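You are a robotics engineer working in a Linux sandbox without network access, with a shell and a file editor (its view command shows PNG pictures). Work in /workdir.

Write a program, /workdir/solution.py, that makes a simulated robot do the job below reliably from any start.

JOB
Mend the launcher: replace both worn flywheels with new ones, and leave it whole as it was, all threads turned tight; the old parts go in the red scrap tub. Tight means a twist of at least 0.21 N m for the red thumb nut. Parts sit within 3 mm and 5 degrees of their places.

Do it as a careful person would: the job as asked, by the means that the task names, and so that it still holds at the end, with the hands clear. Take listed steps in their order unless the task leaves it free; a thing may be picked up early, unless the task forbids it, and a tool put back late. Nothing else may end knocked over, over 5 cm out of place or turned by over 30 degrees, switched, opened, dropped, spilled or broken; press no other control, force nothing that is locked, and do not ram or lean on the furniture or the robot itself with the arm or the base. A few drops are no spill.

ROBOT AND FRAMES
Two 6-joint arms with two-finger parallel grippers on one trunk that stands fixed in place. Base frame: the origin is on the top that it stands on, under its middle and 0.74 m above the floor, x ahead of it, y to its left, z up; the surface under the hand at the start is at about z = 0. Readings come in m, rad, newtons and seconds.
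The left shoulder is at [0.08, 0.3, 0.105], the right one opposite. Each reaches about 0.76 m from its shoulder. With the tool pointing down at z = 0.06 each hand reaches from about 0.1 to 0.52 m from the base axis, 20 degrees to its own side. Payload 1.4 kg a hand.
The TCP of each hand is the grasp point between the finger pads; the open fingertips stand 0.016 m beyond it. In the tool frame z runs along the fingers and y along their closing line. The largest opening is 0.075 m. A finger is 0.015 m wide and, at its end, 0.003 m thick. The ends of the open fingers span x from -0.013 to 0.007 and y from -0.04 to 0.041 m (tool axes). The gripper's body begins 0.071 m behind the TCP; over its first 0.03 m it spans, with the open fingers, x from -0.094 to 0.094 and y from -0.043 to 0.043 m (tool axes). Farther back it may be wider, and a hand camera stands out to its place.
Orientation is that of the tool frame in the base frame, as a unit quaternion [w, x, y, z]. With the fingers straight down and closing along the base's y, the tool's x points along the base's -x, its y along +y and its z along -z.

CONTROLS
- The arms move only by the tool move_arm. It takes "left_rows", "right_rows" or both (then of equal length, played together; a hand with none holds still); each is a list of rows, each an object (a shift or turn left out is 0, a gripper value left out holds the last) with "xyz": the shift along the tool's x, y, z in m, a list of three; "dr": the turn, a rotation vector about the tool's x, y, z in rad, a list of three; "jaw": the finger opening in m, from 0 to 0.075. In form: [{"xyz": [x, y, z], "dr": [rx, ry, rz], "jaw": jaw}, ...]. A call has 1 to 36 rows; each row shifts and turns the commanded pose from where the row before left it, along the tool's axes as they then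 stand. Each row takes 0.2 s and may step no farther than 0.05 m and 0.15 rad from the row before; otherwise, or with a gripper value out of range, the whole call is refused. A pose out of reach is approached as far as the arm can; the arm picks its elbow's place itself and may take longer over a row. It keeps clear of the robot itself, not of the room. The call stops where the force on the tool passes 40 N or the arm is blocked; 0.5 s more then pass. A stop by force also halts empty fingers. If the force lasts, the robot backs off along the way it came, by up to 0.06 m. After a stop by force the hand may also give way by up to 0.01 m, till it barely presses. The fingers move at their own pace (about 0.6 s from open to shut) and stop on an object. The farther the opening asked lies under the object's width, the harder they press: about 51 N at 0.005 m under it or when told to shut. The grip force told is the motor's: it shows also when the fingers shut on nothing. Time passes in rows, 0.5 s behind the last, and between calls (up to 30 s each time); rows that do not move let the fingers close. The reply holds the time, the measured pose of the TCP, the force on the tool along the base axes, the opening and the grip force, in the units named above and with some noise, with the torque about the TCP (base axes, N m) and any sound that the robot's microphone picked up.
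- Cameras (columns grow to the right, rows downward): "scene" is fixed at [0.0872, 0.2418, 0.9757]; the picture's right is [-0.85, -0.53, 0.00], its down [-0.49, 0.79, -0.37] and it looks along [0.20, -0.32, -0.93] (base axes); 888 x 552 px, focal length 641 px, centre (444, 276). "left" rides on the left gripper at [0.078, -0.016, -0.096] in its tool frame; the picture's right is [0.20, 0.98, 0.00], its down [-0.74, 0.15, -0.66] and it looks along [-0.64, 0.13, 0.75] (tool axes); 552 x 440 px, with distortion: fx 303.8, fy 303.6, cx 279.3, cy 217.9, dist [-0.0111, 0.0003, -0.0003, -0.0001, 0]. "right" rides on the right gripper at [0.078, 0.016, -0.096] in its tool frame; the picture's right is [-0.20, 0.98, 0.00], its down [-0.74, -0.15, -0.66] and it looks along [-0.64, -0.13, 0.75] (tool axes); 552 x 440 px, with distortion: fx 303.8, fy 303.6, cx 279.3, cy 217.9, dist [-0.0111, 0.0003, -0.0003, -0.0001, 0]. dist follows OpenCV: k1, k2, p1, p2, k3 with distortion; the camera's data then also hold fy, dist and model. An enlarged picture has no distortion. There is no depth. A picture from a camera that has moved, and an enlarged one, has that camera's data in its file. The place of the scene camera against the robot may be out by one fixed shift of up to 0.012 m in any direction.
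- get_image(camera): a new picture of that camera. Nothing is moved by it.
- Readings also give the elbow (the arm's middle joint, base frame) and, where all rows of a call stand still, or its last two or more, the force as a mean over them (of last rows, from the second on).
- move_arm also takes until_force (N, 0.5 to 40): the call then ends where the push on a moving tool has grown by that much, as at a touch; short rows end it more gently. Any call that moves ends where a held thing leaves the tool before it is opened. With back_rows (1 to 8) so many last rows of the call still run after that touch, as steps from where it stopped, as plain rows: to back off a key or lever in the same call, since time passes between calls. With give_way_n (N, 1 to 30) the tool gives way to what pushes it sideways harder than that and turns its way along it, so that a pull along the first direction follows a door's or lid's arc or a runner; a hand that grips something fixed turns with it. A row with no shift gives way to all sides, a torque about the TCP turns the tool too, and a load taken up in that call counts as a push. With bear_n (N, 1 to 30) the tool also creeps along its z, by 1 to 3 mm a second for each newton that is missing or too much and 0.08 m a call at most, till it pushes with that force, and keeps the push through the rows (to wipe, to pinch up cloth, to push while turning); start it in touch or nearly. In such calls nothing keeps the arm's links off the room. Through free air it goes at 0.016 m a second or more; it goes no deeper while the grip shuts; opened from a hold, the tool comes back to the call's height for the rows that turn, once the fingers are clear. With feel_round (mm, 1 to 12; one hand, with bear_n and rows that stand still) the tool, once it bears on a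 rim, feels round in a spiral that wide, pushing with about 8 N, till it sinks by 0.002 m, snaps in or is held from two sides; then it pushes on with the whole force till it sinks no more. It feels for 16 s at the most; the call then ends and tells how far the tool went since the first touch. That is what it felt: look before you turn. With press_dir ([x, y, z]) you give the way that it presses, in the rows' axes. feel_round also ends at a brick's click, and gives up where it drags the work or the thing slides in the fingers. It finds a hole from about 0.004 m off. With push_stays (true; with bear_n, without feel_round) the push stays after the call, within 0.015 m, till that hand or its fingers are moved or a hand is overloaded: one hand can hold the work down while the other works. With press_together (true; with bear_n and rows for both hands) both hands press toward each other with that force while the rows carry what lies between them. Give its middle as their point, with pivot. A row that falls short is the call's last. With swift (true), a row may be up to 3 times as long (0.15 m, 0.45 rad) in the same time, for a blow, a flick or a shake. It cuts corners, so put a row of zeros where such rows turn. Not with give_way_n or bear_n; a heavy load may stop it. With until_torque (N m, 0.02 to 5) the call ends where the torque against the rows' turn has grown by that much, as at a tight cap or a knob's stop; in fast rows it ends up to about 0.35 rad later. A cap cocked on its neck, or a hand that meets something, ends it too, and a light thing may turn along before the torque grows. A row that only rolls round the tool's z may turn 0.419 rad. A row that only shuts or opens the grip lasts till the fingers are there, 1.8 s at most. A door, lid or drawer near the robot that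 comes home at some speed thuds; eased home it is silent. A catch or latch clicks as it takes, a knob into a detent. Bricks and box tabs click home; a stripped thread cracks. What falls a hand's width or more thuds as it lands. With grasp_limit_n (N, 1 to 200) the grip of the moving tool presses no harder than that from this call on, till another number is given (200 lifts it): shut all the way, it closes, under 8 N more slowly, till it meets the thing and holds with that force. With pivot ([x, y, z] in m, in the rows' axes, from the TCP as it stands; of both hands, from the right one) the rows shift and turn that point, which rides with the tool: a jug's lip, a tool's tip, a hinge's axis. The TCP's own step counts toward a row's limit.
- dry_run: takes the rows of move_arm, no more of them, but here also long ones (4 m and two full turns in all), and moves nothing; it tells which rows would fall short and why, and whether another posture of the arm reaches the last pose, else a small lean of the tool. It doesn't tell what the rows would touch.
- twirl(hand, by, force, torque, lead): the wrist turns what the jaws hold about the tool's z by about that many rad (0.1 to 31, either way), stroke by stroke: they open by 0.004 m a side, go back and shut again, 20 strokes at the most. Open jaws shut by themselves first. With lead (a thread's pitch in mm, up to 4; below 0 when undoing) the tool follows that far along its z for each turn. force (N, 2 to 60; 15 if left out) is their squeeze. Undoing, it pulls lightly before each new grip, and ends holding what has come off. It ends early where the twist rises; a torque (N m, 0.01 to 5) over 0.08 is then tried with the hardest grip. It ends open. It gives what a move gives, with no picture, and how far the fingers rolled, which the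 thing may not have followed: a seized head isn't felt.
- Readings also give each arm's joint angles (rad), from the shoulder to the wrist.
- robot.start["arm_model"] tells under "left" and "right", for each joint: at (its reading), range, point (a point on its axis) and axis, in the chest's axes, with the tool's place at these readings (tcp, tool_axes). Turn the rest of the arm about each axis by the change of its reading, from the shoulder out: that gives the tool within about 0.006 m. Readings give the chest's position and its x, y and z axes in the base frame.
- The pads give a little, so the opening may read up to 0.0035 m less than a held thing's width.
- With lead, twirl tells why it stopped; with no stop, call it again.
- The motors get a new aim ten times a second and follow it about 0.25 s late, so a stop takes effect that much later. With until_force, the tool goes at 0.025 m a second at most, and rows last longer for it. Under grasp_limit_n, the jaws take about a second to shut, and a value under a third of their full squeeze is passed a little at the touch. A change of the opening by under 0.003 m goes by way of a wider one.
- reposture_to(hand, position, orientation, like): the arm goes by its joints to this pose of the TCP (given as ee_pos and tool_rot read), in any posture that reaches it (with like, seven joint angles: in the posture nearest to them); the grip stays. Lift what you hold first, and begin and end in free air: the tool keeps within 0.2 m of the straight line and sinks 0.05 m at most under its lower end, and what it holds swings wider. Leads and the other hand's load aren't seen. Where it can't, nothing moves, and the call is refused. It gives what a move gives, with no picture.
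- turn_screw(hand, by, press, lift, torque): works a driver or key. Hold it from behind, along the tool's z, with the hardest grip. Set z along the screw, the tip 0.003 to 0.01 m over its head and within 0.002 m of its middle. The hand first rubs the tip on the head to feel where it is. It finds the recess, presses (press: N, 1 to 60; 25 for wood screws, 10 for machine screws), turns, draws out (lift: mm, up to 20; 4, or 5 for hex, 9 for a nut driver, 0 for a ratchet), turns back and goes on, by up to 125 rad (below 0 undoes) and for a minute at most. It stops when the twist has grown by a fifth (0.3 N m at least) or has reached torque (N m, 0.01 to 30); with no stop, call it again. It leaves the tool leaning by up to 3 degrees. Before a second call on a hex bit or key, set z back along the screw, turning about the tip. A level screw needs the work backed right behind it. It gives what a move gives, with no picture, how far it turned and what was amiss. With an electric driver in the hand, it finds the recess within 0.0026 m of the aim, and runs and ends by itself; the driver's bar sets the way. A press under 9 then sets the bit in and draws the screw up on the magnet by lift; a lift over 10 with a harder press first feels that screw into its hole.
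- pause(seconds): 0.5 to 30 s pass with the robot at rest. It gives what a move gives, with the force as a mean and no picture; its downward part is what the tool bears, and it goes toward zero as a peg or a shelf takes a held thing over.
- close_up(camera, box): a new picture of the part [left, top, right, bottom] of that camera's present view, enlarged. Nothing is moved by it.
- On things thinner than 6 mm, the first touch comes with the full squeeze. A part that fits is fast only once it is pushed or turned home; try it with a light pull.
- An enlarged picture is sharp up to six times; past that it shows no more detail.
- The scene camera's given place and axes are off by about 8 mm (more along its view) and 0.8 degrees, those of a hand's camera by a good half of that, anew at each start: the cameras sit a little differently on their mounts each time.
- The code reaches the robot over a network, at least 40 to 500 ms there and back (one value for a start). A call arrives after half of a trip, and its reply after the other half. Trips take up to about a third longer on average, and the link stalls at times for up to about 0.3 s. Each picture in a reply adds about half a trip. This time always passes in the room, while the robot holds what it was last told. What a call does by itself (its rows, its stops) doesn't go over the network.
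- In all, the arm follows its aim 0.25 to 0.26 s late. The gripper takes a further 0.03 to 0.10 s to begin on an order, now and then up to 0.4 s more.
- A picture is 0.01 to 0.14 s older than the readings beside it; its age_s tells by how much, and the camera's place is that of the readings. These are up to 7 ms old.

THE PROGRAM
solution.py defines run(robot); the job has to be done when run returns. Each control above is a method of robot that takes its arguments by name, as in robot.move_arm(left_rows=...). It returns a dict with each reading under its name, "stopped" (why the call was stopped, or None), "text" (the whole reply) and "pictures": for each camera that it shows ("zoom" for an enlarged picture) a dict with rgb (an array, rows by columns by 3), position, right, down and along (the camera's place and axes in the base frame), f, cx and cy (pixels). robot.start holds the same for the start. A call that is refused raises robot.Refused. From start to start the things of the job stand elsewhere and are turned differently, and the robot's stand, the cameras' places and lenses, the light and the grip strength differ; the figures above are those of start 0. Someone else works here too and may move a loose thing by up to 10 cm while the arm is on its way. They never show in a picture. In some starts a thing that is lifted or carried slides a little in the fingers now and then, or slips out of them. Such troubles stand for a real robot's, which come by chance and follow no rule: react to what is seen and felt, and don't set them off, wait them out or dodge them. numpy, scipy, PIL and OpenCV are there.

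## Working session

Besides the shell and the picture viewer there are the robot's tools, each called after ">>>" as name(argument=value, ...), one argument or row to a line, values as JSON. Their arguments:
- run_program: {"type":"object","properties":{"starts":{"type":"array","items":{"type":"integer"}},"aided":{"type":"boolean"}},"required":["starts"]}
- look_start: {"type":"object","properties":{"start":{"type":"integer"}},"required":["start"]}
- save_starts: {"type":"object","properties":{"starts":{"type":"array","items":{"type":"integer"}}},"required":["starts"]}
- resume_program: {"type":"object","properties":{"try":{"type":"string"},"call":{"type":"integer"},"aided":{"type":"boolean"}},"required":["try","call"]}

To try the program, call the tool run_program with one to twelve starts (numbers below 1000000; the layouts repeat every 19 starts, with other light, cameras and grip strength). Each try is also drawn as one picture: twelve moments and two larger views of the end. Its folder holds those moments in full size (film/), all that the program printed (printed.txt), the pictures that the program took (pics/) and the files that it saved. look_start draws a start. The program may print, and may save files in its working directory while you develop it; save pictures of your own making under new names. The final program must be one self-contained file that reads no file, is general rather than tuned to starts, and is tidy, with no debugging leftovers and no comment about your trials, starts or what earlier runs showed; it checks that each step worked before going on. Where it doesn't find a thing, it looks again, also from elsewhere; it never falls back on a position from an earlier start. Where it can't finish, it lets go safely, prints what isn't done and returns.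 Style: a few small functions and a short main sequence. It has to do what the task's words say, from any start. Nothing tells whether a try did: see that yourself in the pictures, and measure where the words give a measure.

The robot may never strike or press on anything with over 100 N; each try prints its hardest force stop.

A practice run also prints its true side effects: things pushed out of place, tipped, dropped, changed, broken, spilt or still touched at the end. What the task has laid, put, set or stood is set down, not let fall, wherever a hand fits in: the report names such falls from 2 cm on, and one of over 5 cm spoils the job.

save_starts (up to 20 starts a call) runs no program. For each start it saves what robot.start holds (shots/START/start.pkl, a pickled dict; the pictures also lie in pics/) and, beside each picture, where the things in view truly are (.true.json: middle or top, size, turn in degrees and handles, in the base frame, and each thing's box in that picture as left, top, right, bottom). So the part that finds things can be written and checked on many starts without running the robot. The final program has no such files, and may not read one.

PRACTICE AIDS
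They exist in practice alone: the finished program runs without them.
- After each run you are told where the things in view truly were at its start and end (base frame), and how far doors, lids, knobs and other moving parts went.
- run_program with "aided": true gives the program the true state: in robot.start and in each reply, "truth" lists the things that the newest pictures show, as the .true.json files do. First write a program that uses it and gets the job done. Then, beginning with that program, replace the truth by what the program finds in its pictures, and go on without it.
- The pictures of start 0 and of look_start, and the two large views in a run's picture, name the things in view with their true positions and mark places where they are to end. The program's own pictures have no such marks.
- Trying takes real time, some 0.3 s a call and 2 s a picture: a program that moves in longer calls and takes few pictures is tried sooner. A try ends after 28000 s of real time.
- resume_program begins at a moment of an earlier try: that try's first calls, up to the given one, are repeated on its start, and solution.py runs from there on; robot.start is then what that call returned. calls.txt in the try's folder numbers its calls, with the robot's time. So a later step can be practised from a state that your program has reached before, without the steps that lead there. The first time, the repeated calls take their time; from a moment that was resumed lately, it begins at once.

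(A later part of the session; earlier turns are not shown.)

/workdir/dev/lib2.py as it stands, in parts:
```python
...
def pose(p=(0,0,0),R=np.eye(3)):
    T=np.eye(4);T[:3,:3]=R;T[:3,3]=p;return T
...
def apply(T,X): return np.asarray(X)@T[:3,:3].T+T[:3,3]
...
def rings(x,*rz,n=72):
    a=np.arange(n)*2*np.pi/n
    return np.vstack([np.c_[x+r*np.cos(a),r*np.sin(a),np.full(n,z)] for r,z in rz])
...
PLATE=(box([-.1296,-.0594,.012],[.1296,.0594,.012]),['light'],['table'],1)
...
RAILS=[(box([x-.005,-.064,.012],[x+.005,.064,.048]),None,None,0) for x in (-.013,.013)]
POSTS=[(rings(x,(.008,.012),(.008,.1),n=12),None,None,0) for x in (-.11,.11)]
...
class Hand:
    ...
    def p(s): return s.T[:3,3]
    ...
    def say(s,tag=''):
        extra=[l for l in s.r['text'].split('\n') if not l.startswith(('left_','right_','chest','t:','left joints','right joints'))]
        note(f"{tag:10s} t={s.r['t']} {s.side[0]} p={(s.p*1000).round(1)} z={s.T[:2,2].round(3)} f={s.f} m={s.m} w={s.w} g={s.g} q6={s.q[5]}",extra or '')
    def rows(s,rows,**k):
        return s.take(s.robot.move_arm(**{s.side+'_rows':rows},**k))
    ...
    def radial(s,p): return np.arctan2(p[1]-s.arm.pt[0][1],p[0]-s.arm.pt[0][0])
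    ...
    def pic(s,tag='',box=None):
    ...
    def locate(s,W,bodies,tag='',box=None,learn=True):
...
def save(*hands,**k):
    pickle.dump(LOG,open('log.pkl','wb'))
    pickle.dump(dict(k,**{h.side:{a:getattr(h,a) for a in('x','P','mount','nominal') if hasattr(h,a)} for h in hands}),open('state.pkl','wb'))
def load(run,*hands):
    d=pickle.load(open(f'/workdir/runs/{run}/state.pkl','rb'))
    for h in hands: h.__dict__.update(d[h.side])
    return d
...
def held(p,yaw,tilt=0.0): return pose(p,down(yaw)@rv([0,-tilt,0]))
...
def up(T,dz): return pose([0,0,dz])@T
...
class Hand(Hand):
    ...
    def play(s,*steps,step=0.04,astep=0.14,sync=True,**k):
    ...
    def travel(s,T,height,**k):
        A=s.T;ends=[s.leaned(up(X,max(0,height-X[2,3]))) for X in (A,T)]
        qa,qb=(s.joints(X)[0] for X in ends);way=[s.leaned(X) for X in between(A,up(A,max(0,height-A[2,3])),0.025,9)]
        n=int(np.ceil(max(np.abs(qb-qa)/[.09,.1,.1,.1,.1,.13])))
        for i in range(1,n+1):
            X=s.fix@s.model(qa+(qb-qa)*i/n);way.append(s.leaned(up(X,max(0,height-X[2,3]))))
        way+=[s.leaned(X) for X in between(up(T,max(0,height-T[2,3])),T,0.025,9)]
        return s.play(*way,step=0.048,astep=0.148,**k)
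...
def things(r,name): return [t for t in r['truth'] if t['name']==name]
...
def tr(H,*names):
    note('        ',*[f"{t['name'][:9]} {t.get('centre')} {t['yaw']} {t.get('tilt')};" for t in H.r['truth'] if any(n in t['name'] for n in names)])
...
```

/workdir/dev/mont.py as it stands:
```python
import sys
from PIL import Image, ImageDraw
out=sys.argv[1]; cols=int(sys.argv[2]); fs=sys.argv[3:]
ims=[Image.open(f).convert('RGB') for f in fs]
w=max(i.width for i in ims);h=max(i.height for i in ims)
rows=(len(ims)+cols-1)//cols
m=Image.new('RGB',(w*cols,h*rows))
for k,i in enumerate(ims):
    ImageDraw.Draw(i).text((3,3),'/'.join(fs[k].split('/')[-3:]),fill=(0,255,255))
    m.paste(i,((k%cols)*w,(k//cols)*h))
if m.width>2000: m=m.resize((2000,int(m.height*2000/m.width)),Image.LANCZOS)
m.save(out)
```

View /tmp/a.png

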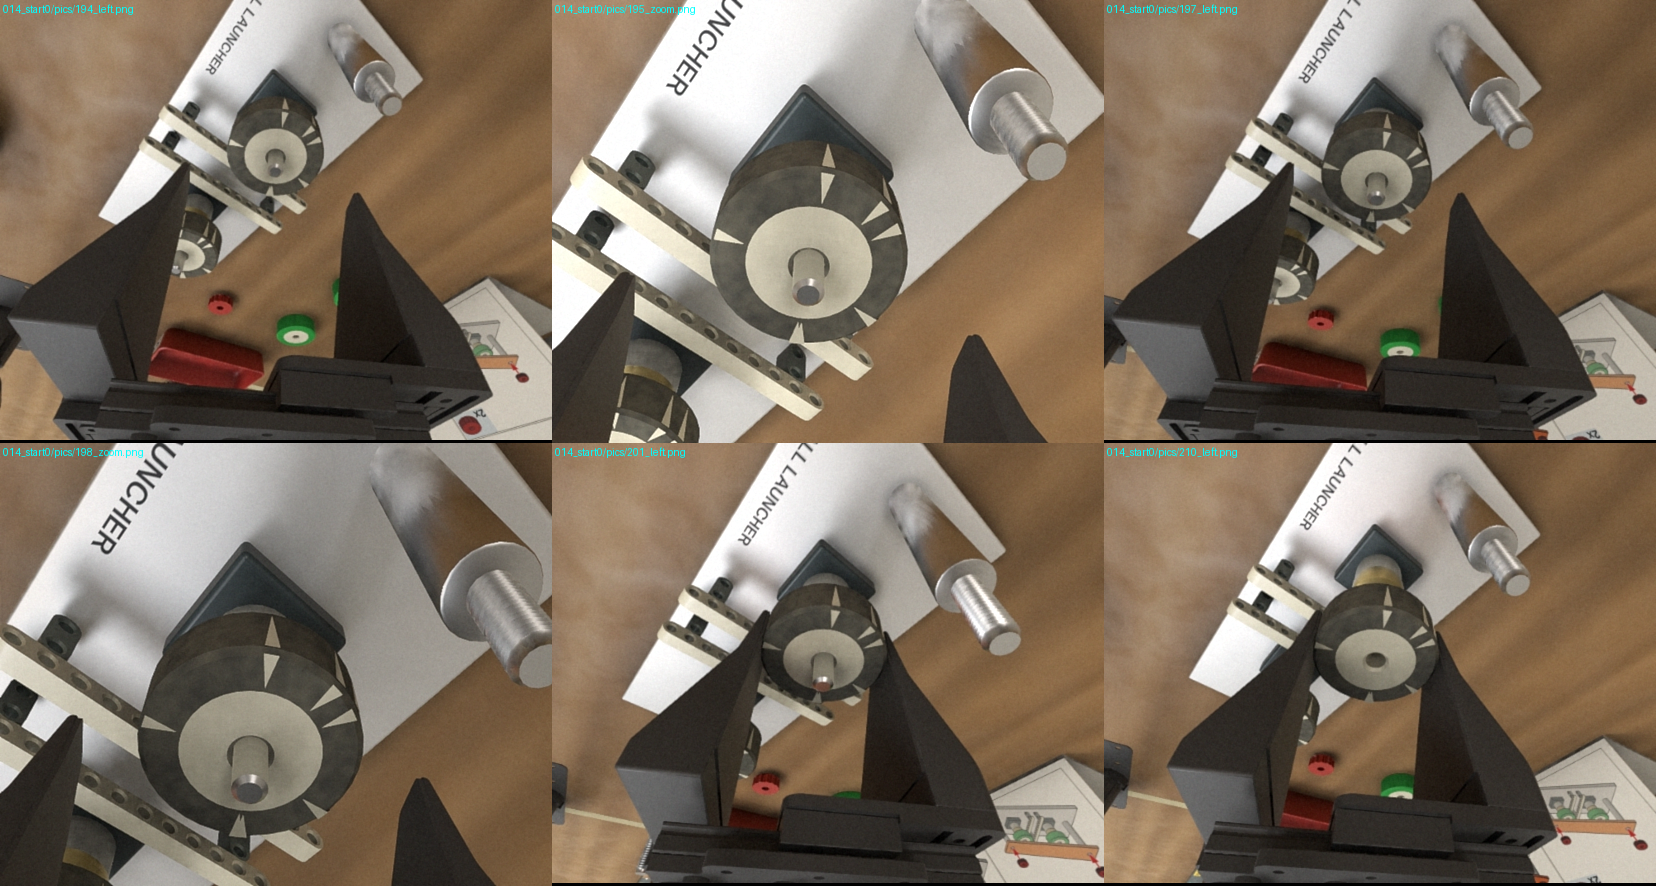

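```bash
cd /workdir; grep -n -i "stop" runs/014_start0/calls.txt | head; cat >> dev/lib2.py <<'EOF'
def WHEEL(x=0,z=0.0,inside=('green',),outside=('table','light','dark')): return (rings(x,(.025,z),(.026,z+.001),(.026,z+.019),(.025,z+.02)),list(inside),list(outside),1)
EOF
cat > dev/e10.py <<'EOF'
def run(robot):
    L=Hand(robot,'left');R=Hand(robot,'right');W=load('014_start0',L,R)['W']
    try:
        H=L;B=RAILS+POSTS+[PLATE];p=apply(W,[-.051,0,.074]);yaw=np.arctan2(W[1,0],W[0,0])+0.5
        H.play(up(H.T,0.03),step=0.01);H.say('up');tr(H,'worn')
        T=held([0.36,0.2,0.017],-0.3)
        H.travel(up(T,0.02),0.17);H.play(up(T,-0.004),step=0.008);H.say('down');H.play(0.075,up(T,0.04));H.pic('worn')
        for a in (-0.4,0.6):
            H.travel(held(p+[0,0,.045],yaw+a),0.16);H.locate(W,B,'a');H.pic('z',[150,30,420,245])
        w=np.array([0.414,0.004,0.018]);Wn=pose([0.414,0.004,0]);T=held(w,H.radial(w),0.16)
        H.travel(up(T,0.05),0.16);H.locate(Wn,[WHEEL()],'w',learn=False);H.pic('z',[150,30,420,245])
        H.play(up(T,0.025));H.locate(Wn,[WHEEL()],'w',learn=False);H.pic('z',[150,30,420,245])
        H.play(T,step=0.01);H.say('at');H.pic('at')
        H.play(0.0,sync=False);H.say('grip');H.pic('z',[150,100,420,315]);tr(H,'new')
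        H.fix=np.eye(4)
        T=held(p+[0,0,.003],yaw,0.16)
        H.travel(up(T,0.055),0.17);H.say('over');H.pic('z',[150,100,420,315]);tr(H,'new')
        for i in range(2):
            c=np.array(max(things(H.r,'new flywheel'),key=lambda t:t['centre'][2])['centre']);T[:2,3]=H.p[:2]+p[:2]-c[:2]
            H.play(up(T,0.045-0.005*i));H.say('over');tr(H,'new')
        H.pic('over')
        for dz in np.arange(0.03,-0.03,-0.004):
            r=H.play(up(T,dz),sync=False);H.say('push');tr(H,'new','base')
            if 'click' in r['text']:break
        H.pic('on')
        H.play(up(T,dz-0.004),sync=False);H.say('push');tr(H,'new','base')
        H.play(0.075);H.play(up(T,0.05));H.pic('on');H.pic('z',[150,30,420,245]);tr(H,'new','base')
    finally: save(L,R,W=W)
EOF
cat dev/lib2.py dev/e10.py > solution.py; tail -1 runs/014_start0/calls.txt
```

```text
172 269.8 s get_image
```

>>> resume_program(
  try="014_start0",
  call=172,
  aided=true,
)

```text
start 0: the program ran to its end; ended at 321 s after 47 calls; force stops 0; side effects: none; picture: runs/015_start0/film.png
truly, at the start (base frame, m): launcher base middle [0.213, 0.09, 0.062], turned -98.0 degrees; wheel guard middle [0.213, 0.09, 0.104], turned -98.0 degrees; new flywheel middle [0.403, -0.105, 0.01], turned -115.0 degrees; new flywheel middle [0.414, 0.004, 0.01], turned -38.0 degrees; red thumb nut middle [0.228, 0.199, 0.115], turned -98.0 degrees; red thumb nut middle [0.198, -0.019, 0.115], turned -98.0 degrees; worn flywheel middle [0.22, 0.14, 0.069], turned -98.0 degrees; worn flywheel middle [0.206, 0.039, 0.069], turned -98.0 degrees; red scrap tub top [0.332, -0.245, 0.004], turned -90.0 degrees; scrap tub middle [0.332, -0.245, 0.018], turned -90.0 degrees; drum gear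 middle [0.422, -0.405, 0.018], turned -79.0 degrees; double gear middle [0.337, -0.415, 0.01], turned -73.0 degrees; steel axle middle [0.252, -0.42, 0.035], turned -90.0 degrees; double gear middle [0.412, -0.495, 0.01], turned -56.0 degrees; crank pinion middle [0.332, -0.5, 0.028], turned -90.0 degrees; axle block middle [0.252, -0.465, 0.011], turned -90.0 degrees
truly, at the end (base frame, m): launcher base middle [0.214, 0.09, 0.062], turned -99.0 degrees; wheel guard middle [0.199, 0.425, 0.004], turned -7.0 degrees; new flywheel middle [0.403, -0.105, 0.01], turned -115.0 degrees; new flywheel middle [0.222, 0.14, 0.069], turned -68.0 degrees; red thumb nut middle [0.301, 0.297, 0.007], turned -123.0 degrees; red thumb nut middle [0.291, -0.104, 0.007], turned -6.0 degrees; worn flywheel middle [0.36, 0.197, 0.01], turned -46.0 degrees; worn flywheel middle [0.206, 0.04, 0.069], turned -99.0 degrees; red scrap tub top [0.332, -0.245, 0.004], turned -90.0 degrees; scrap tub middle [0.332, -0.245, 0.018], turned -90.0 degrees; steel axle middle [0.252, -0.42, 0.035], turned -90.0 degrees; double gear middle [0.337, -0.415, 0.01], turned -73.0 degrees; steel axle middle [0.252, -0.45, 0.035], turned -90.0 degrees; drum gear middle [0.422, -0.405, 0.018], turned -79.0 degrees; steel axle middle [0.252, -0.48, 0.035], turned -90.0 degrees; axle block middle [0.252, -0.465, 0.011], turned -90.0 degrees
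```

```bash
cd /workdir; cut -c1-230 runs/015_start0/notes.txt | sed 's/  */ /g; s/.stops so far[^]]*//; s/new flywh .0.403[^;]*;//'; python3 dev/mont.py /tmp/a.png 4 $(ls runs/015_start0/pics/*.png | grep -v scene | tail -16)
```

```text
up t=271.1 l p=[222.2 140.9 128.6] z=[-0.004 -0.001] f=[ 1.6 -1.1 0.4] m=[-0.04 -0.02 -0.02] w=0.051 g=50.9 q6=-0.375 []
 worn flyw [0.223, 0.14, 0.125] -99.0 0; worn flyw [0.206, 0.04, 0.069] -99.0 0;
down t=277.3 l p=[359.9 199.2 15.3] z=[ 0.001 -0.001] f=[-1.6 0.6 4.1] m=[ 0. -0.1 0.1] w=0.051 g=50.9 q6=0.058 []
 locate a left e [0.6 0.1 0.5] [-0.02 0.05 -0.49] 67 106 p [223.1 141.1 124.3]
 locate a left e [ 0.1 -0.2 0.7] [ 0.16 0.1 -0.2 ] 91 142 p [220.3 139.4 119.3]
 locate w left e [ 1.5 -2.1 0.2] [ 0.07 0.1 -0. ] 80 80 p [412.1 5.1 65.5]
 locate w left e [ 1.6 -2.2 0.3] [ 0.05 0.06 -0.01] 87 87 p [414.9 2.5 45.1]
at t=295.2 l p=[412.8 5.8 17.5] z=[ 0.118 -0.099] f=[ 6.2 -5.5 1.5] m=[0.08 0.01 0. ] w=0.075 g=0.1 q6=0.028 []
grip t=297.0 l p=[412.8 4.8 17. ] z=[ 0.115 -0.102] f=[-0.7 -0.6 0.8] m=[ 0.01 -0.03 0. ] w=0.051 g=50.8 q6=0.026 []
  new flywh [0.413, 0.003, 0.011] -38.0 1;
over t=302.4 l p=[223.4 141. 130.3] z=[ 0.053 -0.136] f=[ 1.9 -1.3 0.9] m=[ 0.08 0.01 -0.01] w=0.051 g=51.7 q6=-0.4 []
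  new flywh [0.224, 0.141, 0.125] -67.0 1;
over t=303.5 l p=[220.7 141.1 121.9] z=[ 0.05 -0.153] f=[ 1.9 -1.4 1.1] m=[0.04 0. 0.09] w=0.051 g=50.6 q6=-0.414 []
  new flywh [0.221, 0.141, 0.117] -68.0 1;
over t=304.4 l p=[221.6 140.7 118.3] z=[ 0.057 -0.155] f=[ 1.4 -0.2 -0.5] m=[0.01 0.03 0.01] w=0.051 g=51.1 q6=-0.41 []
  new flywh [0.222, 0.14, 0.113] -68.0 1;
push t=305.4 l p=[221.6 140.2 108.3] z=[ 0.059 -0.157] f=[ 0.7 -0.9 1.1] m=[0.06 0.06 0.01] w=0.051 g=50.8 q6=-0.41 []
 launcher [0.214, 0.09, 0.062] -99.0 0;  new flywh [0.222, 0.14, 0.103] -68.0 1;
push t=306.3 l p=[222. 140.4 105.3] z=[ 0.062 -0.156] f=[ 0. -0.5 0.2] m=[ 0.04 0.04 -0.01] w=0.051 g=50.9 q6=-0.41 []
 launcher [0.214, 0.09, 0.062] -99.0 0;  new flywh [0.222, 0.14, 0.1] -68.0 1;
push t=307.1 l p=[222.3 141. 100. ] z=[ 0.062 -0.159] f=[ 0.6 -1.2 1.6] m=[0.01 0.05 0.03] w=0.051 g=50.5 q6=-0.41 []
 launcher [0.214, 0.09, 0.062] -99.0 0;  new flywh [0.222, 0.14, 0.095] -68.0 1;
push t=308.0 l p=[221.5 140.6 96.3] z=[ 0.062 -0.156] f=[ 1.3 -0.4 1.5] m=[0.03 0.04 0.03] w=0.051 g=50.9 q6=-0.41 []
 launcher [0.214, 0.09, 0.062] -99.0 0;  new flywh [0.222, 0.14, 0.091] -68.0 1;
push t=308.8 l p=[222. 140.8 92.3] z=[ 0.061 -0.158] f=[-2. 1.4 -1.9] m=[0.02 0.03 0.03] w=0.051 g=50.9 q6=-0.41 []
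 launcher [0.214, 0.09, 0.062] -99.0 0;  new flywh [0.222, 0.14, 0.087] -68.0 1;
push t=309.6 l p=[222.4 140.8 89.1] z=[ 0.061 -0.157] f=[ 0.4 -1.1 1. ] m=[0.03 0.06 0.04] w=0.051 g=50.6 q6=-0.41 []
 launcher [0.214, 0.09, 0.062] -99.0 0;  new flywh [0.222, 0.14, 0.084] -68.0 1;
push t=310.5 l p=[221.8 140.2 84.1] z=[ 0.061 -0.158] f=[ 0.1 -0.1 0.9] m=[ 0.03 0.02 -0.02] w=0.051 g=50.8 q6=-0.41 []
 launcher [0.214, 0.09, 0.062] -99.0 0;  new flywh [0.222, 0.14, 0.079] -68.0 1;
push t=311.3 l p=[221.5 140.2 81.1] z=[ 0.061 -0.158] f=[ 0.1 -0.9 0.3] m=[0.02 0.04 0.01] w=0.051 g=51.2 q6=-0.408 []
 launcher [0.214, 0.09, 0.062] -99.0 0;  new flywh [0.222, 0.14, 0.076] -68.0 1;
push t=312.2 l p=[221.7 140.2 77.2] z=[ 0.062 -0.159] f=[ 1.4 -0.1 0.9] m=[ 0.08 0.02 -0.01] w=0.051 g=50.9 q6=-0.408 []
 launcher [0.214, 0.09, 0.062] -99.0 0;  new flywh [0.222, 0.14, 0.072] -68.0 1;
push t=313.0 l p=[222. 140.2 74.3] z=[ 0.062 -0.156] f=[ 1.5 -0.7 -0.4] m=[ 0.13 0.16 -0.01] w=0.051 g=51.2 q6=-0.41 ['heard: snap', ]
 launcher [0.214, 0.09, 0.062] -99.0 0;  new flywh [0.222, 0.14, 0.069] -68.0 1;
push t=313.9 l p=[222. 140.2 74.1] z=[ 0.063 -0.155] f=[ 1.5 -1.2 6.2] m=[ 0.1 -0.07 -0.05] w=0.051 g=50.7 q6=-0.41 []
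 launcher [0.214, 0.09, 0.062] -99.0 0;  new flywh [0.222, 0.14, 0.069] -68.0 1;
push t=314.7 l p=[222.2 140.3 74. ] z=[ 0.066 -0.157] f=[ 2.2 -1.7 10.6] m=[ 0.22 0.13 -0.1 ] w=0.051 g=50.4 q6=-0.41 []
 launcher [0.214, 0.09, 0.062] -99.0 0;  new flywh [0.222, 0.14, 0.069] -68.0 1;
push t=315.6 l p=[222.3 140.4 73.9] z=[ 0.066 -0.157] f=[ 1.6 -1.7 13.1] m=[ 0.18 0.04 -0.08] w=0.051 g=51.2 q6=-0.41 []
 launcher [0.214, 0.09, 0.062] -99.0 0;  new flywh [0.222, 0.14, 0.069] -68.0 0;
push t=316.4 l p=[222.2 140.6 73.8] z=[ 0.071 -0.163] f=[ 1.2 -0.5 15.8] m=[ 0.17 0. -0.11] w=0.051 g=50.3 q6=-0.414 []
 launcher [0.214, 0.09, 0.062] -99.0 0;  new flywh [0.222, 0.14, 0.069] -68.0 0;
push t=317.3 l p=[222.2 140.5 73.6] z=[ 0.073 -0.167] f=[ 2.2 -0.1 19.9] m=[-0.07 0.53 -0.17] w=0.051 g=50.2 q6=-0.414 []
 launcher [0.214, 0.09, 0.062] -99.0 0;  new flywh [0.222, 0.14, 0.069] -68.0 0;
push t=318.4 l p=[222.3 140.6 73.6] z=[ 0.075 -0.168] f=[ 1.1 -0.5 21.7] m=[-0.07 0.55 -0.12] w=0.051 g=50.7 q6=-0.415 []
 launcher [0.214, 0.09, 0.062] -99.0 0;  new flywh [0.222, 0.14, 0.069] -68.0 0;
 launcher [0.214, 0.09, 0.062] -99.0 0;  new flywh [0.222, 0.14, 0.069] -68.0 0;
```

View /tmp/a.png

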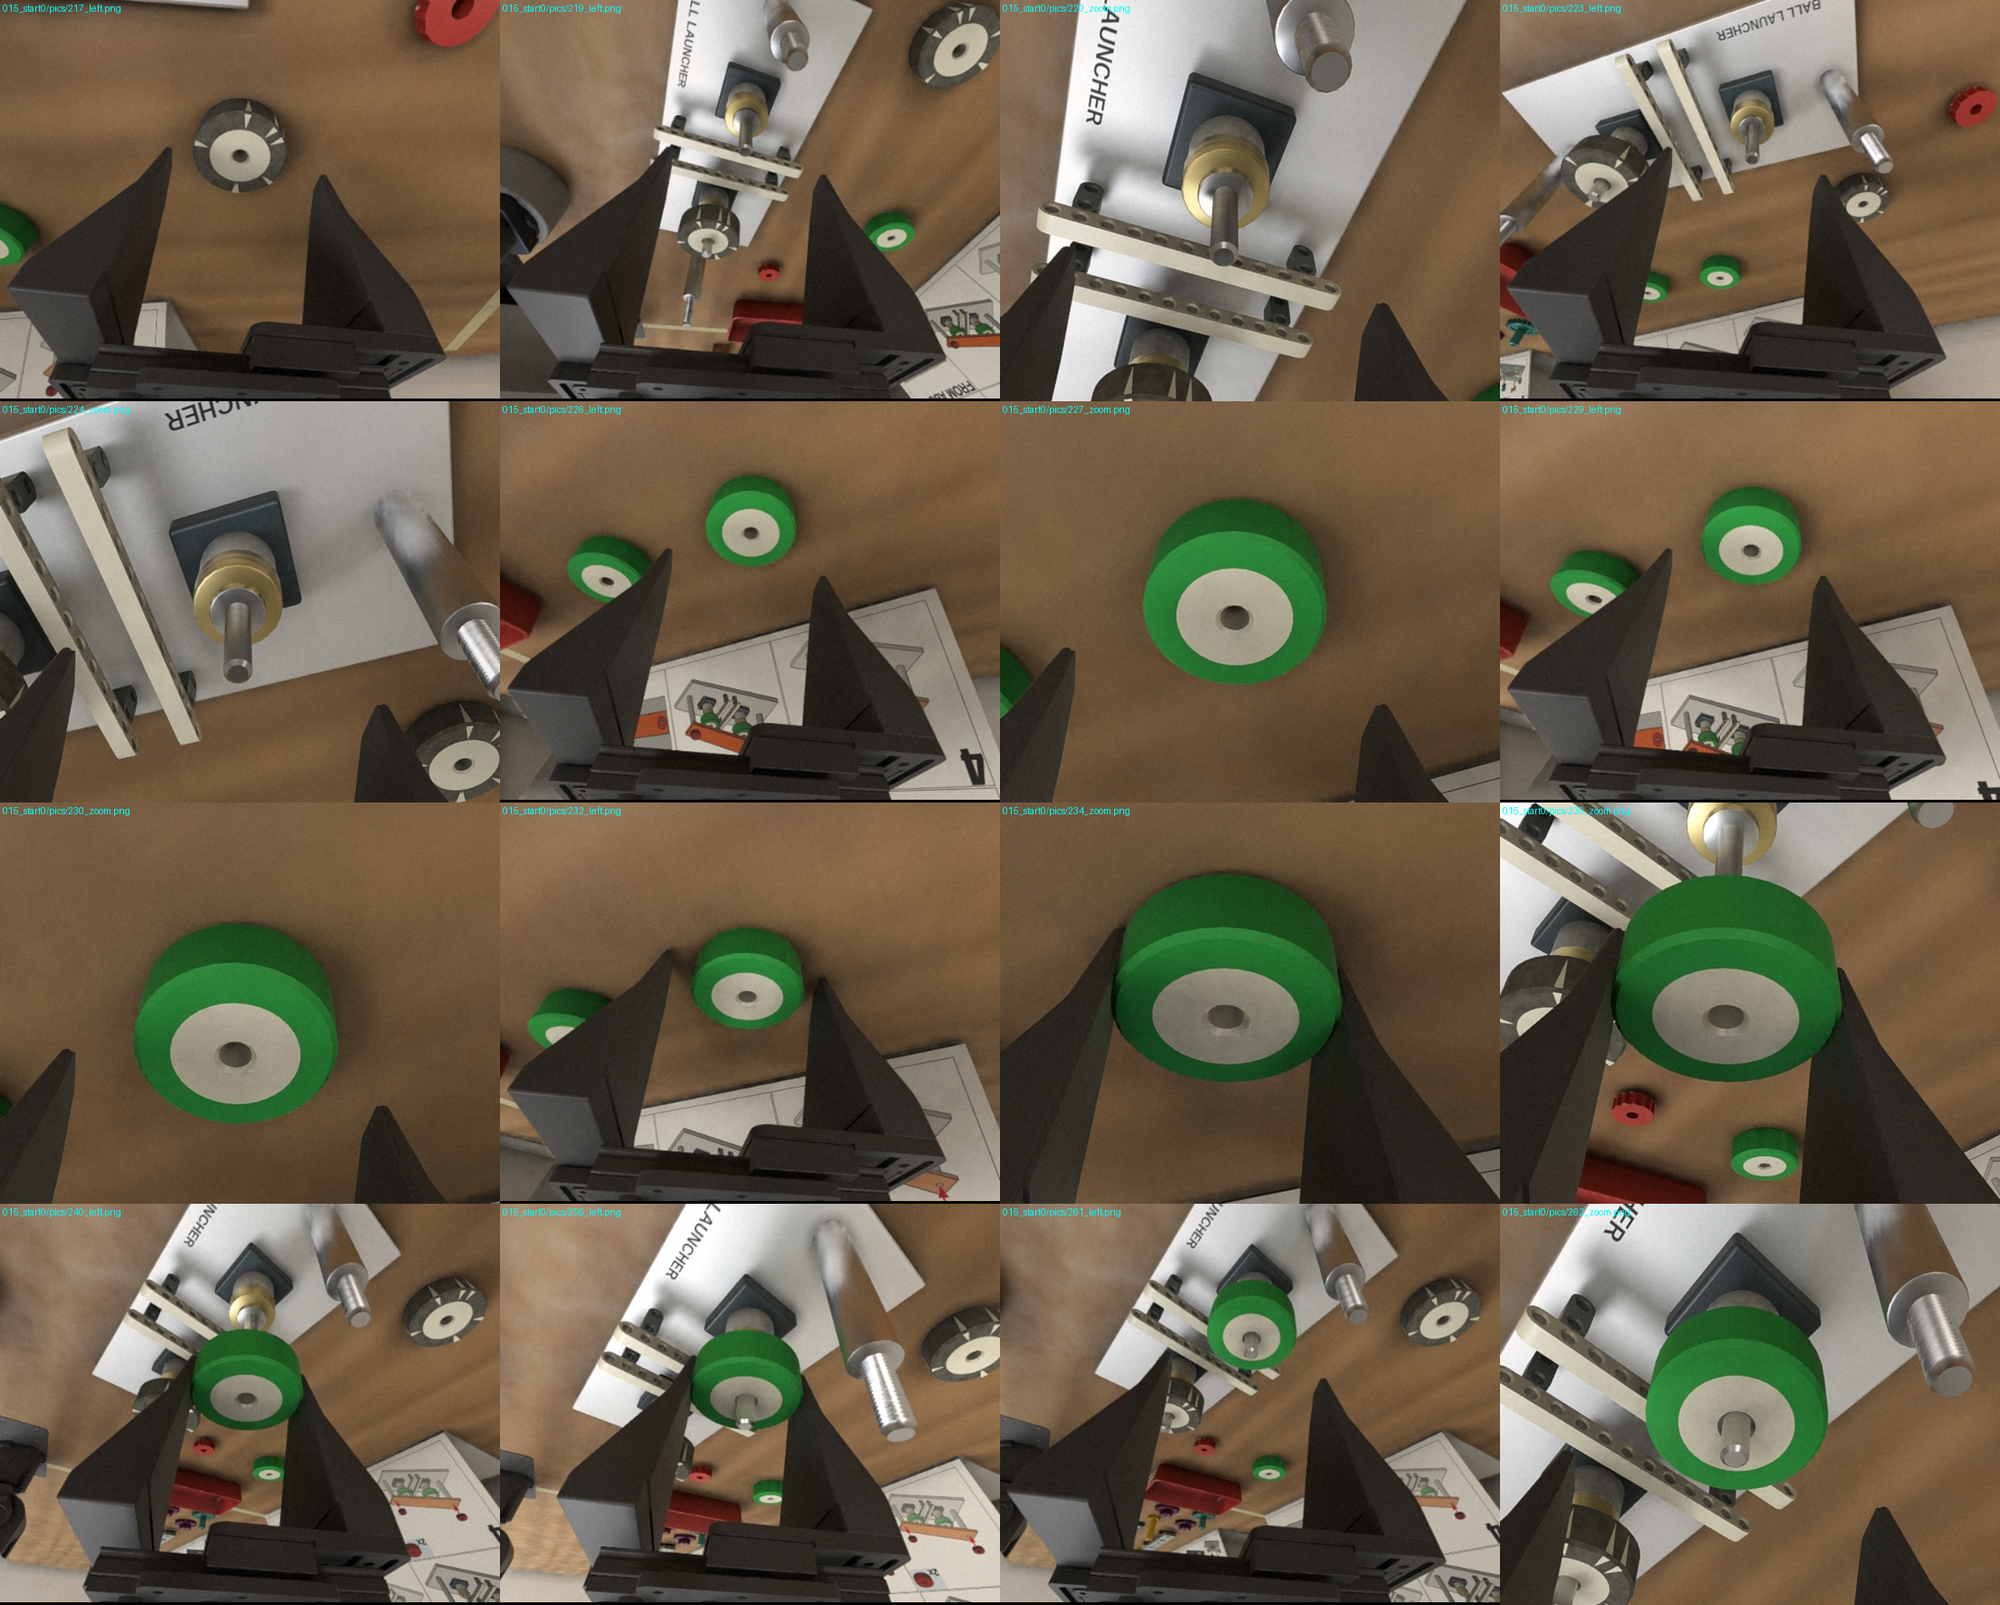

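```bash
cd /workdir; grep -n "30[3-5]\.[0-9] s" runs/015_start0/calls.txt; cat > dev/e11.py <<'EOF'
def run(robot):
    L=Hand(robot,'left');R=Hand(robot,'right');W=load('015_start0',L,R)['W']
    H=L;r=robot.get_image(camera='left');H.r=dict(H.r,truth=r['truth'])
    T=H.T.copy();T[2,3]=0.112
    for d in ([1.5,0],[2.5,0],[3.5,0],[4.5,0],[0,-1.5],[0,-2.5],[0,-3.5],[0,-4.5]):
        D=pose([d[0]/1000,d[1]/1000,0])@T
        H.play(D);H.play(D);H.say(f'over{d}');tr(H,'new')
        H.play(up(D,-0.026),step=0.004,sync=False);H.say('push');tr(H,'new')
        H.play(up(D,0.004),step=0.01,sync=False)
    D=pose([0.004,0.001,0])@T;H.play(D);H.play(up(D,-0.012));H.say('pre')
    r=H.rows([{}]*2,bear_n=6,feel_round=6);H.say('feel');tr(H,'new','base')
EOF
cat dev/lib2.py dev/e11.py > solution.py
```

```text
196:196 303.5 s move_arm
197:197 304.4 s move_arm
198:198 304.5 s get_image
199:199 305.4 s move_arm
```

>>> resume_program(
  try="015_start0",
  call=198,
  aided=true,
)

```text
start 0: the program ran to its end; ended at 354 s after 36 calls; force stops 0; side effects: bl wheel1 is still touched; picture: runs/016_start0/film.png
truly, at the start (base frame, m): launcher base middle [0.213, 0.09, 0.062], turned -98.0 degrees; wheel guard middle [0.213, 0.09, 0.104], turned -98.0 degrees; new flywheel middle [0.403, -0.105, 0.01], turned -115.0 degrees; new flywheel middle [0.414, 0.004, 0.01], turned -38.0 degrees; red thumb nut middle [0.228, 0.199, 0.115], turned -98.0 degrees; red thumb nut middle [0.198, -0.019, 0.115], turned -98.0 degrees; worn flywheel middle [0.22, 0.14, 0.069], turned -98.0 degrees; worn flywheel middle [0.206, 0.039, 0.069], turned -98.0 degrees; red scrap tub top [0.332, -0.245, 0.004], turned -90.0 degrees; scrap tub middle [0.332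, -0.245, 0.018], turned -90.0 degrees; drum gear middle [0.422, -0.405, 0.018], turned -79.0 degrees; double gear middle [0.337, -0.415, 0.01], turned -73.0 degrees; steel axle middle [0.252, -0.42, 0.035], turned -90.0 degrees; double gear middle [0.412, -0.495, 0.01], turned -56.0 degrees; crank pinion middle [0.332, -0.5, 0.028], turned -90.0 degrees; axle block middle [0.252, -0.465, 0.011], turned -90.0 degrees
truly, at the end (base frame, m): launcher base middle [0.214, 0.09, 0.062], turned -99.0 degrees; wheel guard middle [0.199, 0.425, 0.004], turned -7.0 degrees; new flywheel middle [0.403, -0.105, 0.01], turned -115.0 degrees; new flywheel middle [0.222, 0.14, 0.069], turned -68.0 degrees; red thumb nut middle [0.301, 0.297, 0.007], turned -123.0 degrees; red thumb nut middle [0.291, -0.104, 0.007], turned -6.0 degrees; worn flywheel middle [0.36, 0.197, 0.01], turned -46.0 degrees; worn flywheel middle [0.206, 0.04, 0.069], turned -99.0 degrees; red scrap tub top [0.332, -0.245, 0.004], turned -90.0 degrees; scrap tub middle [0.332, -0.245, 0.018], turned -90.0 degrees; steel axle middle [0.252, -0.42, 0.035], turned -90.0 degrees; double gear middle [0.337, -0.415, 0.01], turned -73.0 degrees; steel axle middle [0.252, -0.45, 0.035], turned -90.0 degrees; drum gear middle [0.422, -0.405, 0.018], turned -79.0 degrees; steel axle middle [0.252, -0.48, 0.035], turned -90.0 degrees; axle block middle [0.252, -0.465, 0.011], turned -90.0 degrees
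```

```bash
cd /workdir; cut -c1-330 runs/016_start0/notes.txt | sed 's/  */ /g; s/.stops so far[^]]*//; s/new flywh .0.403[^;]*;//' | paste - - | sed 's/m=.*q6=[-0-9.]*//'
cat > dev/e12.py <<'EOF'
def run(robot):
    L=Hand(robot,'left');R=Hand(robot,'right');W=load('008_start0',L,R)['W']
    H=L;n=apply(W,[-.11,0,.122]);yaw=H.radial(n)
    H.play(*[held([n[0],n[1],0.147],yaw+a) for a in np.linspace(2,0,8)],grasp_limit_n=25)
    T=held([0.2308,0.1995,0.147],yaw)
    for d in ([0,0],[1.5,0],[2.5,0],[3.5,0],[4.5,0],[0,-1.5],[0,-2.5],[0,-3.5],[0,-4.5]):
        D=pose([d[0]/1000,d[1]/1000,0])@T
        H.play(D);H.play(D);H.say(f'over{d}');tr(H,'nut')
        H.play(up(D,-0.016),step=0.003,sync=False);H.say('push');tr(H,'nut')
        H.play(up(D,0.002),step=0.01,sync=False)
    D=pose([0.004,0.001,0])@T;H.play(D);H.play(up(D,-0.004));H.say('pre');tr(H,'nut')
    r=H.rows([{}]*2,bear_n=5,feel_round=6);H.say('feel');tr(H,'nut','base')
EOF
cat dev/lib2.py dev/e12.py > solution.py
```

```text
over[1.5, 0] t=306.5 l p=[222.4 141.3 111.2] z=[ 0.056 -0.154] f=[-0.6 0.6 -0.6]  []	  new flywh [0.222, 0.141, 0.106] -68.0 1;
push t=308.5 l p=[223. 140.9 86.1] z=[ 0.061 -0.16 ] f=[-0.4 -0.4 0.1]  []	  new flywh [0.222, 0.14, 0.081] -68.0 1;
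over[2.5, 0] t=311.5 l p=[224.3 140.9 113.6] z=[ 0.058 -0.158] f=[ 0.8 -0.1 -0.9]  []	  new flywh [0.223, 0.14, 0.108] -68.0 1;
push t=313.5 l p=[223.4 140.7 89.2] z=[ 0.053 -0.161] f=[-0.1 1. -0.5]  []	  new flywh [0.222, 0.14, 0.083] -68.0 1;
over[3.5, 0] t=316.6 l p=[227.2 140.9 114.1] z=[ 0.065 -0.154] f=[ 0.2 -0.7 -0.2]  []	  new flywh [0.227, 0.14, 0.108] -68.0 1;
push t=318.7 l p=[227.3 141.1 108.3] z=[ 0.086 -0.173] f=[-1.3 -1.1 16.3]  []	  new flywh [0.227, 0.141, 0.103] -68.0 3;
over[4.5, 0] t=321.6 l p=[226.7 140.7 113.3] z=[ 0.058 -0.153] f=[ 0.6 -0.5 0.2]  []	  new flywh [0.227, 0.141, 0.108] -68.0 1;
push t=323.7 l p=[226.9 141.3 108. ] z=[ 0.079 -0.171] f=[ 0.3 0. 18.1]  []	  new flywh [0.226, 0.141, 0.103] -68.0 2;
over[0, -1.5] t=326.7 l p=[220.3 139.4 112.3] z=[ 0.058 -0.156] f=[ 3.1 -2. 1.6]  []	  new flywh [0.221, 0.14, 0.107] -68.0 1;
push t=328.8 l p=[221.4 139.6 89.9] z=[ 0.071 -0.158] f=[2.1 0.8 2.2]  []	  new flywh [0.222, 0.14, 0.084] -68.0 1;
over[0, -2.5] t=331.7 l p=[221.1 138.1 113.1] z=[ 0.05 -0.153] f=[ 0.5 0.6 -0.6]  []	  new flywh [0.221, 0.138, 0.108] -68.0 1;
push t=333.8 l p=[222. 137.6 108.1] z=[ 0.074 -0.174] f=[-0.4 -0.4 17.7]  []	  new flywh [0.222, 0.138, 0.103] -68.0 2;
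over[0, -3.5] t=336.7 l p=[221.7 137.8 111.9] z=[ 0.053 -0.156] f=[-1.3 0.1 0.4]  []	  new flywh [0.221, 0.138, 0.106] -68.0 1;
push t=338.8 l p=[220.5 137.6 108.1] z=[ 0.077 -0.177] f=[-0.4 0.4 17.1]  []	  new flywh [0.221, 0.138, 0.103] -68.0 2;
over[0, -4.5] t=341.8 l p=[221.4 135.6 112.2] z=[ 0.05 -0.15] f=[-0.5 1. -0.8]  []	  new flywh [0.222, 0.136, 0.106] -68.0 0;
push t=343.8 l p=[222.4 133.3 108.6] z=[ 0.078 -0.178] f=[-0.2 0.9 16.9]  []	  new flywh [0.223, 0.134, 0.103] -68.0 3;
pre t=346.8 l p=[225.5 141.6 108.3] z=[ 0.064 -0.159] f=[ 1.5 -0.3 8.1]  ['the left tool went since the first touch: [-0.0025, -0.001, -0.0339]', 'heard: snap', 
 launcher [0.214, 0.09, 0.062] -99.0 0;  new flywh [0.222, 0.14, 0.069] -68.0 0;	
```

>>> resume_program(
  try="008_start0",
  call=75,
  aided=true,
)

```text
start 0: the program ran to its end; ended at 171 s after 40 calls; force stops 0; side effects: bl nut0 is still touched; picture: runs/017_start0/film.png
truly, at the start (base frame, m): launcher base middle [0.213, 0.09, 0.062], turned -98.0 degrees; wheel guard middle [0.213, 0.09, 0.104], turned -98.0 degrees; new flywheel middle [0.403, -0.105, 0.01], turned -115.0 degrees; new flywheel middle [0.414, 0.004, 0.01], turned -38.0 degrees; red thumb nut middle [0.228, 0.199, 0.115], turned -98.0 degrees; red thumb nut middle [0.198, -0.019, 0.115], turned -98.0 degrees; worn flywheel middle [0.22, 0.14, 0.069], turned -98.0 degrees; worn flywheel middle [0.206, 0.039, 0.069], turned -98.0 degrees; red scrap tub top [0.332, -0.245, 0.004], turned -90.0 degrees; scrap tub middle [0.332, -0.245, 0.018], turned -90.0 degrees; drum gear middle [0.422, -0.405, 0.018], turned -79.0 degrees; double gear middle [0.337, -0.415, 0.01], turned -73.0 degrees; steel axle middle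 [0.252, -0.42, 0.035], turned -90.0 degrees; double gear middle [0.412, -0.495, 0.01], turned -56.0 degrees; crank pinion middle [0.332, -0.5, 0.028], turned -90.0 degrees; axle block middle [0.252, -0.465, 0.011], turned -90.0 degrees
truly, at the end (base frame, m): launcher base middle [0.217, 0.091, 0.062], turned -100.0 degrees; wheel guard middle [0.217, 0.091, 0.104], turned -100.0 degrees; new flywheel middle [0.403, -0.105, 0.01], turned -115.0 degrees; new flywheel middle [0.414, 0.004, 0.01], turned -38.0 degrees; red thumb nut middle [0.236, 0.199, 0.122], turned -166.0 degrees; red thumb nut middle [0.199, -0.018, 0.115], turned -100.0 degrees; worn flywheel middle [0.226, 0.141, 0.069], turned -100.0 degrees; worn flywheel middle [0.209, 0.041, 0.069], turned -100.0 degrees; red scrap tub top [0.332, -0.245, 0.004], turned -90.0 degrees; scrap tub middle [0.332, -0.245, 0.018], turned -90.0 degrees; drum gear middle [0.422, -0.405, 0.018], turned -79.0 degrees; double gear middle [0.337, -0.415, 0.01], turned -73.0 degrees; steel axle middle [0.252, -0.42, 0.035], turned -90.0 degrees; steel axle middle [0.252, -0.45, 0.035], turned -90.0 degrees; double gear middle [0.412, -0.495, 0.01], turned -56.0 degrees; crank pinion middle [0.332, -0.5, 0.028], turned -90.0 degrees
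```

```bash
cd /workdir; cut -c1-330 runs/017_start0/notes.txt | sed 's/  */ /g; s/.stops so far[^]]*//; s/red thumb .0.198[^;]*;//' | paste - - | sed 's/m=.*q6=[-0-9.]*//'
```

```text
 !! marginal reach [0.2308 0.1988 0.147 ] (array([ 0.2525, -0.2604, 1.97 , 1.5098, 1.503 , 1.7999]), np.float64(3.4186361778099084e-06))	 !! marginal reach [0.2308 0.1988 0.147 ] (array([ 0.2513, -0.2131, 1.9349, 1.4976, 1.503 , 1.513 ]), np.float64(1.2304545769781239e-06))
 !! marginal reach [0.2308 0.1988 0.147 ] (array([ 0.2659, -0.1675, 1.8988, 1.4881, 1.503 , 1.2418]), np.float64(4.322462760497636e-07))	 !! marginal reach [0.2308 0.1988 0.147 ] (array([ 0.293 , -0.1267, 1.8648, 1.4814, 1.503 , 0.9832]), np.float64(1.3753876634825524e-07))
 !! marginal reach [0.2308 0.1988 0.147 ] (array([ 0.3295, -0.0932, 1.8355, 1.4772, 1.503 , 0.734 ]), np.float64(4.5001239512565405e-08))	over[0, 0] t=111.4 l p=[231.6 199. 147.9] z=[ 0.007 -0.005] f=[ 0.9 -0.5 1.2]  
 red thumb [0.232, 0.199, 0.136] -165.0 5; 	push t=113.2 l p=[231.4 199.6 134.1] z=[ 0.007 -0.004] f=[ 3.3 -1.9 3.7]  
 red thumb [0.231, 0.199, 0.122] -166.0 0; 	 !! marginal reach [0.2308 0.1995 0.149 ] (array([ 0.4658, -0.0518, 1.7897, 1.4815, 1.503 , 0.0131]), np.float64(8.078307828229825e-09))
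over[1.5, 0] t=116.0 l p=[231.5 199.9 148.2] z=[ 0.001 -0.001] f=[-2.4 0.5 0.3]  	 red thumb [0.231, 0.199, 0.136] -166.0 0; 
push t=117.8 l p=[232.5 200. 134.2] z=[ 0.002 -0.007] f=[ 4.1 -2.8 3.6]  	 red thumb [0.232, 0.199, 0.122] -166.0 0; 
 !! marginal reach [0.2323 0.1995 0.149 ] (array([ 0.4631, -0.0468, 1.785 , 1.4812, 1.503 , 0.0104]), np.float64(7.106260996314617e-09))	over[2.5, 0] t=120.6 l p=[233.2 199.7 150.8] z=[ 0.015 -0.01 ] f=[ 3.1 -0.8 0.7]  
 red thumb [0.233, 0.199, 0.139] -166.0 2; 	push t=122.4 l p=[233.1 199.4 134.4] z=[ 0.016 -0.008] f=[ 3.4 -0.8 3.5]  
 red thumb [0.233, 0.199, 0.123] -166.0 0; 	 !! marginal reach [0.2333 0.1995 0.149 ] (array([ 0.4613, -0.0434, 1.7818, 1.481 , 1.503 , 0.0086]), np.float64(6.525221751818577e-09))
over[3.5, 0] t=125.2 l p=[234.3 200. 147.3] z=[-0.008 0.006] f=[-2.1 -0.2 -1.6]  	 red thumb [0.233, 0.2, 0.135] -166.0 1; red thumb [0.199, -0.018, 0.115] -99.0 0;
push t=127.0 l p=[235.1 199.7 134.5] z=[-0.006 0.003] f=[ 2.1 -1.3 4.4]  	 red thumb [0.234, 0.199, 0.122] -166.0 0; red thumb [0.199, -0.018, 0.115] -99.0 0;
 !! marginal reach [0.2343 0.1995 0.149 ] (array([ 0.4595, -0.0401, 1.7787, 1.4808, 1.503 , 0.0068]), np.float64(5.992452756231614e-09))	over[4.5, 0] t=129.8 l p=[234.5 200. 149.1] z=[ 0.005 -0.003] f=[1.2 0.1 0.6]  
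 red thumb [0.234, 0.2, 0.137] -166.0 1; red thumb [0.199, -0.018, 0.115] -100.0 0;	push t=131.7 l p=[233.3 201. 142.6] z=[ 0.014 -0.007] f=[ 2.7 -0.6 10.2]  
 red thumb [0.233, 0.201, 0.131] -166.0 2; red thumb [0.199, -0.018, 0.115] -100.0 0;	 !! marginal reach [0.2353 0.1995 0.149 ] (array([ 0.4577, -0.0367, 1.7755, 1.4807, 1.503 , 0.005 ]), np.float64(5.503850125654353e-09))
over[0, -1.5] t=134.5 l p=[231.4 197.8 148. ] z=[-0. -0.001] f=[ 0.9 -0.9 1.4]  	 red thumb [0.231, 0.198, 0.136] -166.0 1; red thumb [0.199, -0.018, 0.115] -100.0 0;
push t=136.3 l p=[232.2 197.5 142.7] z=[ 0.016 -0.009] f=[ 1.9 -2.3 11.4]  	 red thumb [0.232, 0.197, 0.131] -166.0 2; red thumb [0.199, -0.018, 0.115] -100.0 0;
 !! marginal reach [0.2308 0.198 0.149 ] (array([ 0.471 , -0.0491, 1.7872, 1.4814, 1.503 , 0.0183]), np.float64(7.539262214528719e-09))	over[0, -2.5] t=139.1 l p=[231.5 196.6 147.7] z=[0.002 0. ] f=[-0.1 -0.2 1.8]  
 red thumb [0.231, 0.197, 0.136] -166.0 1; red thumb [0.199, -0.018, 0.115] -100.0 0;	push t=140.9 l p=[230.9 195.9 142.5] z=[ 0.019 -0.007] f=[ 0.7 -1.1 11.9]  
 red thumb [0.23, 0.196, 0.131] -166.0 2; red thumb [0.199, -0.018, 0.115] -100.0 0;	 !! marginal reach [0.2308 0.197 0.149 ] (array([ 0.4744, -0.0474, 1.7855, 1.4812, 1.503 , 0.0218]), np.float64(7.198299900590399e-09))
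over[0, -3.5] t=143.7 l p=[232.5 195.5 147.6] z=[ 0.002 -0. ] f=[1.7 0.1 0.7]  	 red thumb [0.232, 0.195, 0.136] -166.0 1; red thumb [0.199, -0.018, 0.115] -100.0 0;
push t=145.5 l p=[231.6 196. 142.5] z=[ 0.015 -0.005] f=[ 1.7 -1. 9.1]  	 red thumb [0.231, 0.196, 0.131] -166.0 2; red thumb [0.199, -0.018, 0.115] -100.0 0;
 !! marginal reach [0.2308 0.196 0.149 ] (array([ 0.4779, -0.0456, 1.7839, 1.4811, 1.503 , 0.0252]), np.float64(6.871443691824908e-09))	over[0, -4.5] t=148.2 l p=[231.9 194.5 146.1] z=[ 0. -0.] f=[ 1.6 -0.2 0.3]  
 red thumb [0.232, 0.195, 0.134] -166.0 1; red thumb [0.199, -0.018, 0.115] -100.0 0;	push t=150.1 l p=[231.7 194.7 142.6] z=[ 0.02 -0.011] f=[ 2.9 -1.3 12.2]  
 red thumb [0.231, 0.195, 0.131] -165.0 2; red thumb [0.199, -0.018, 0.115] -100.0 0;	 !! marginal reach [0.2308 0.195 0.149 ] (array([ 0.4813, -0.0438, 1.7822, 1.481 , 1.503 , 0.0286]), np.float64(6.558182802374191e-09))
pre t=152.9 l p=[235.8 199.8 145.1] z=[ 0.003 -0.002] f=[ 2.3 -2.2 2.4]  	 red thumb [0.235, 0.199, 0.133] -166.0 1; red thumb [0.199, -0.018, 0.115] -100.0 0;
feel t=170.9 l p=[235.1 198. 130.9] z=[0.037 0.029] f=[4.8 4.1 7.2]  ['the left tool went since the first touch: [-0.0001, -0.0004, -0.0035]']	 launcher [0.217, 0.091, 0.062] -100.0 0; red thumb [0.236, 0.199, 0.122] -166.0 0; red thumb [0.199, -0.018, 0.115] -100.0 0;
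```

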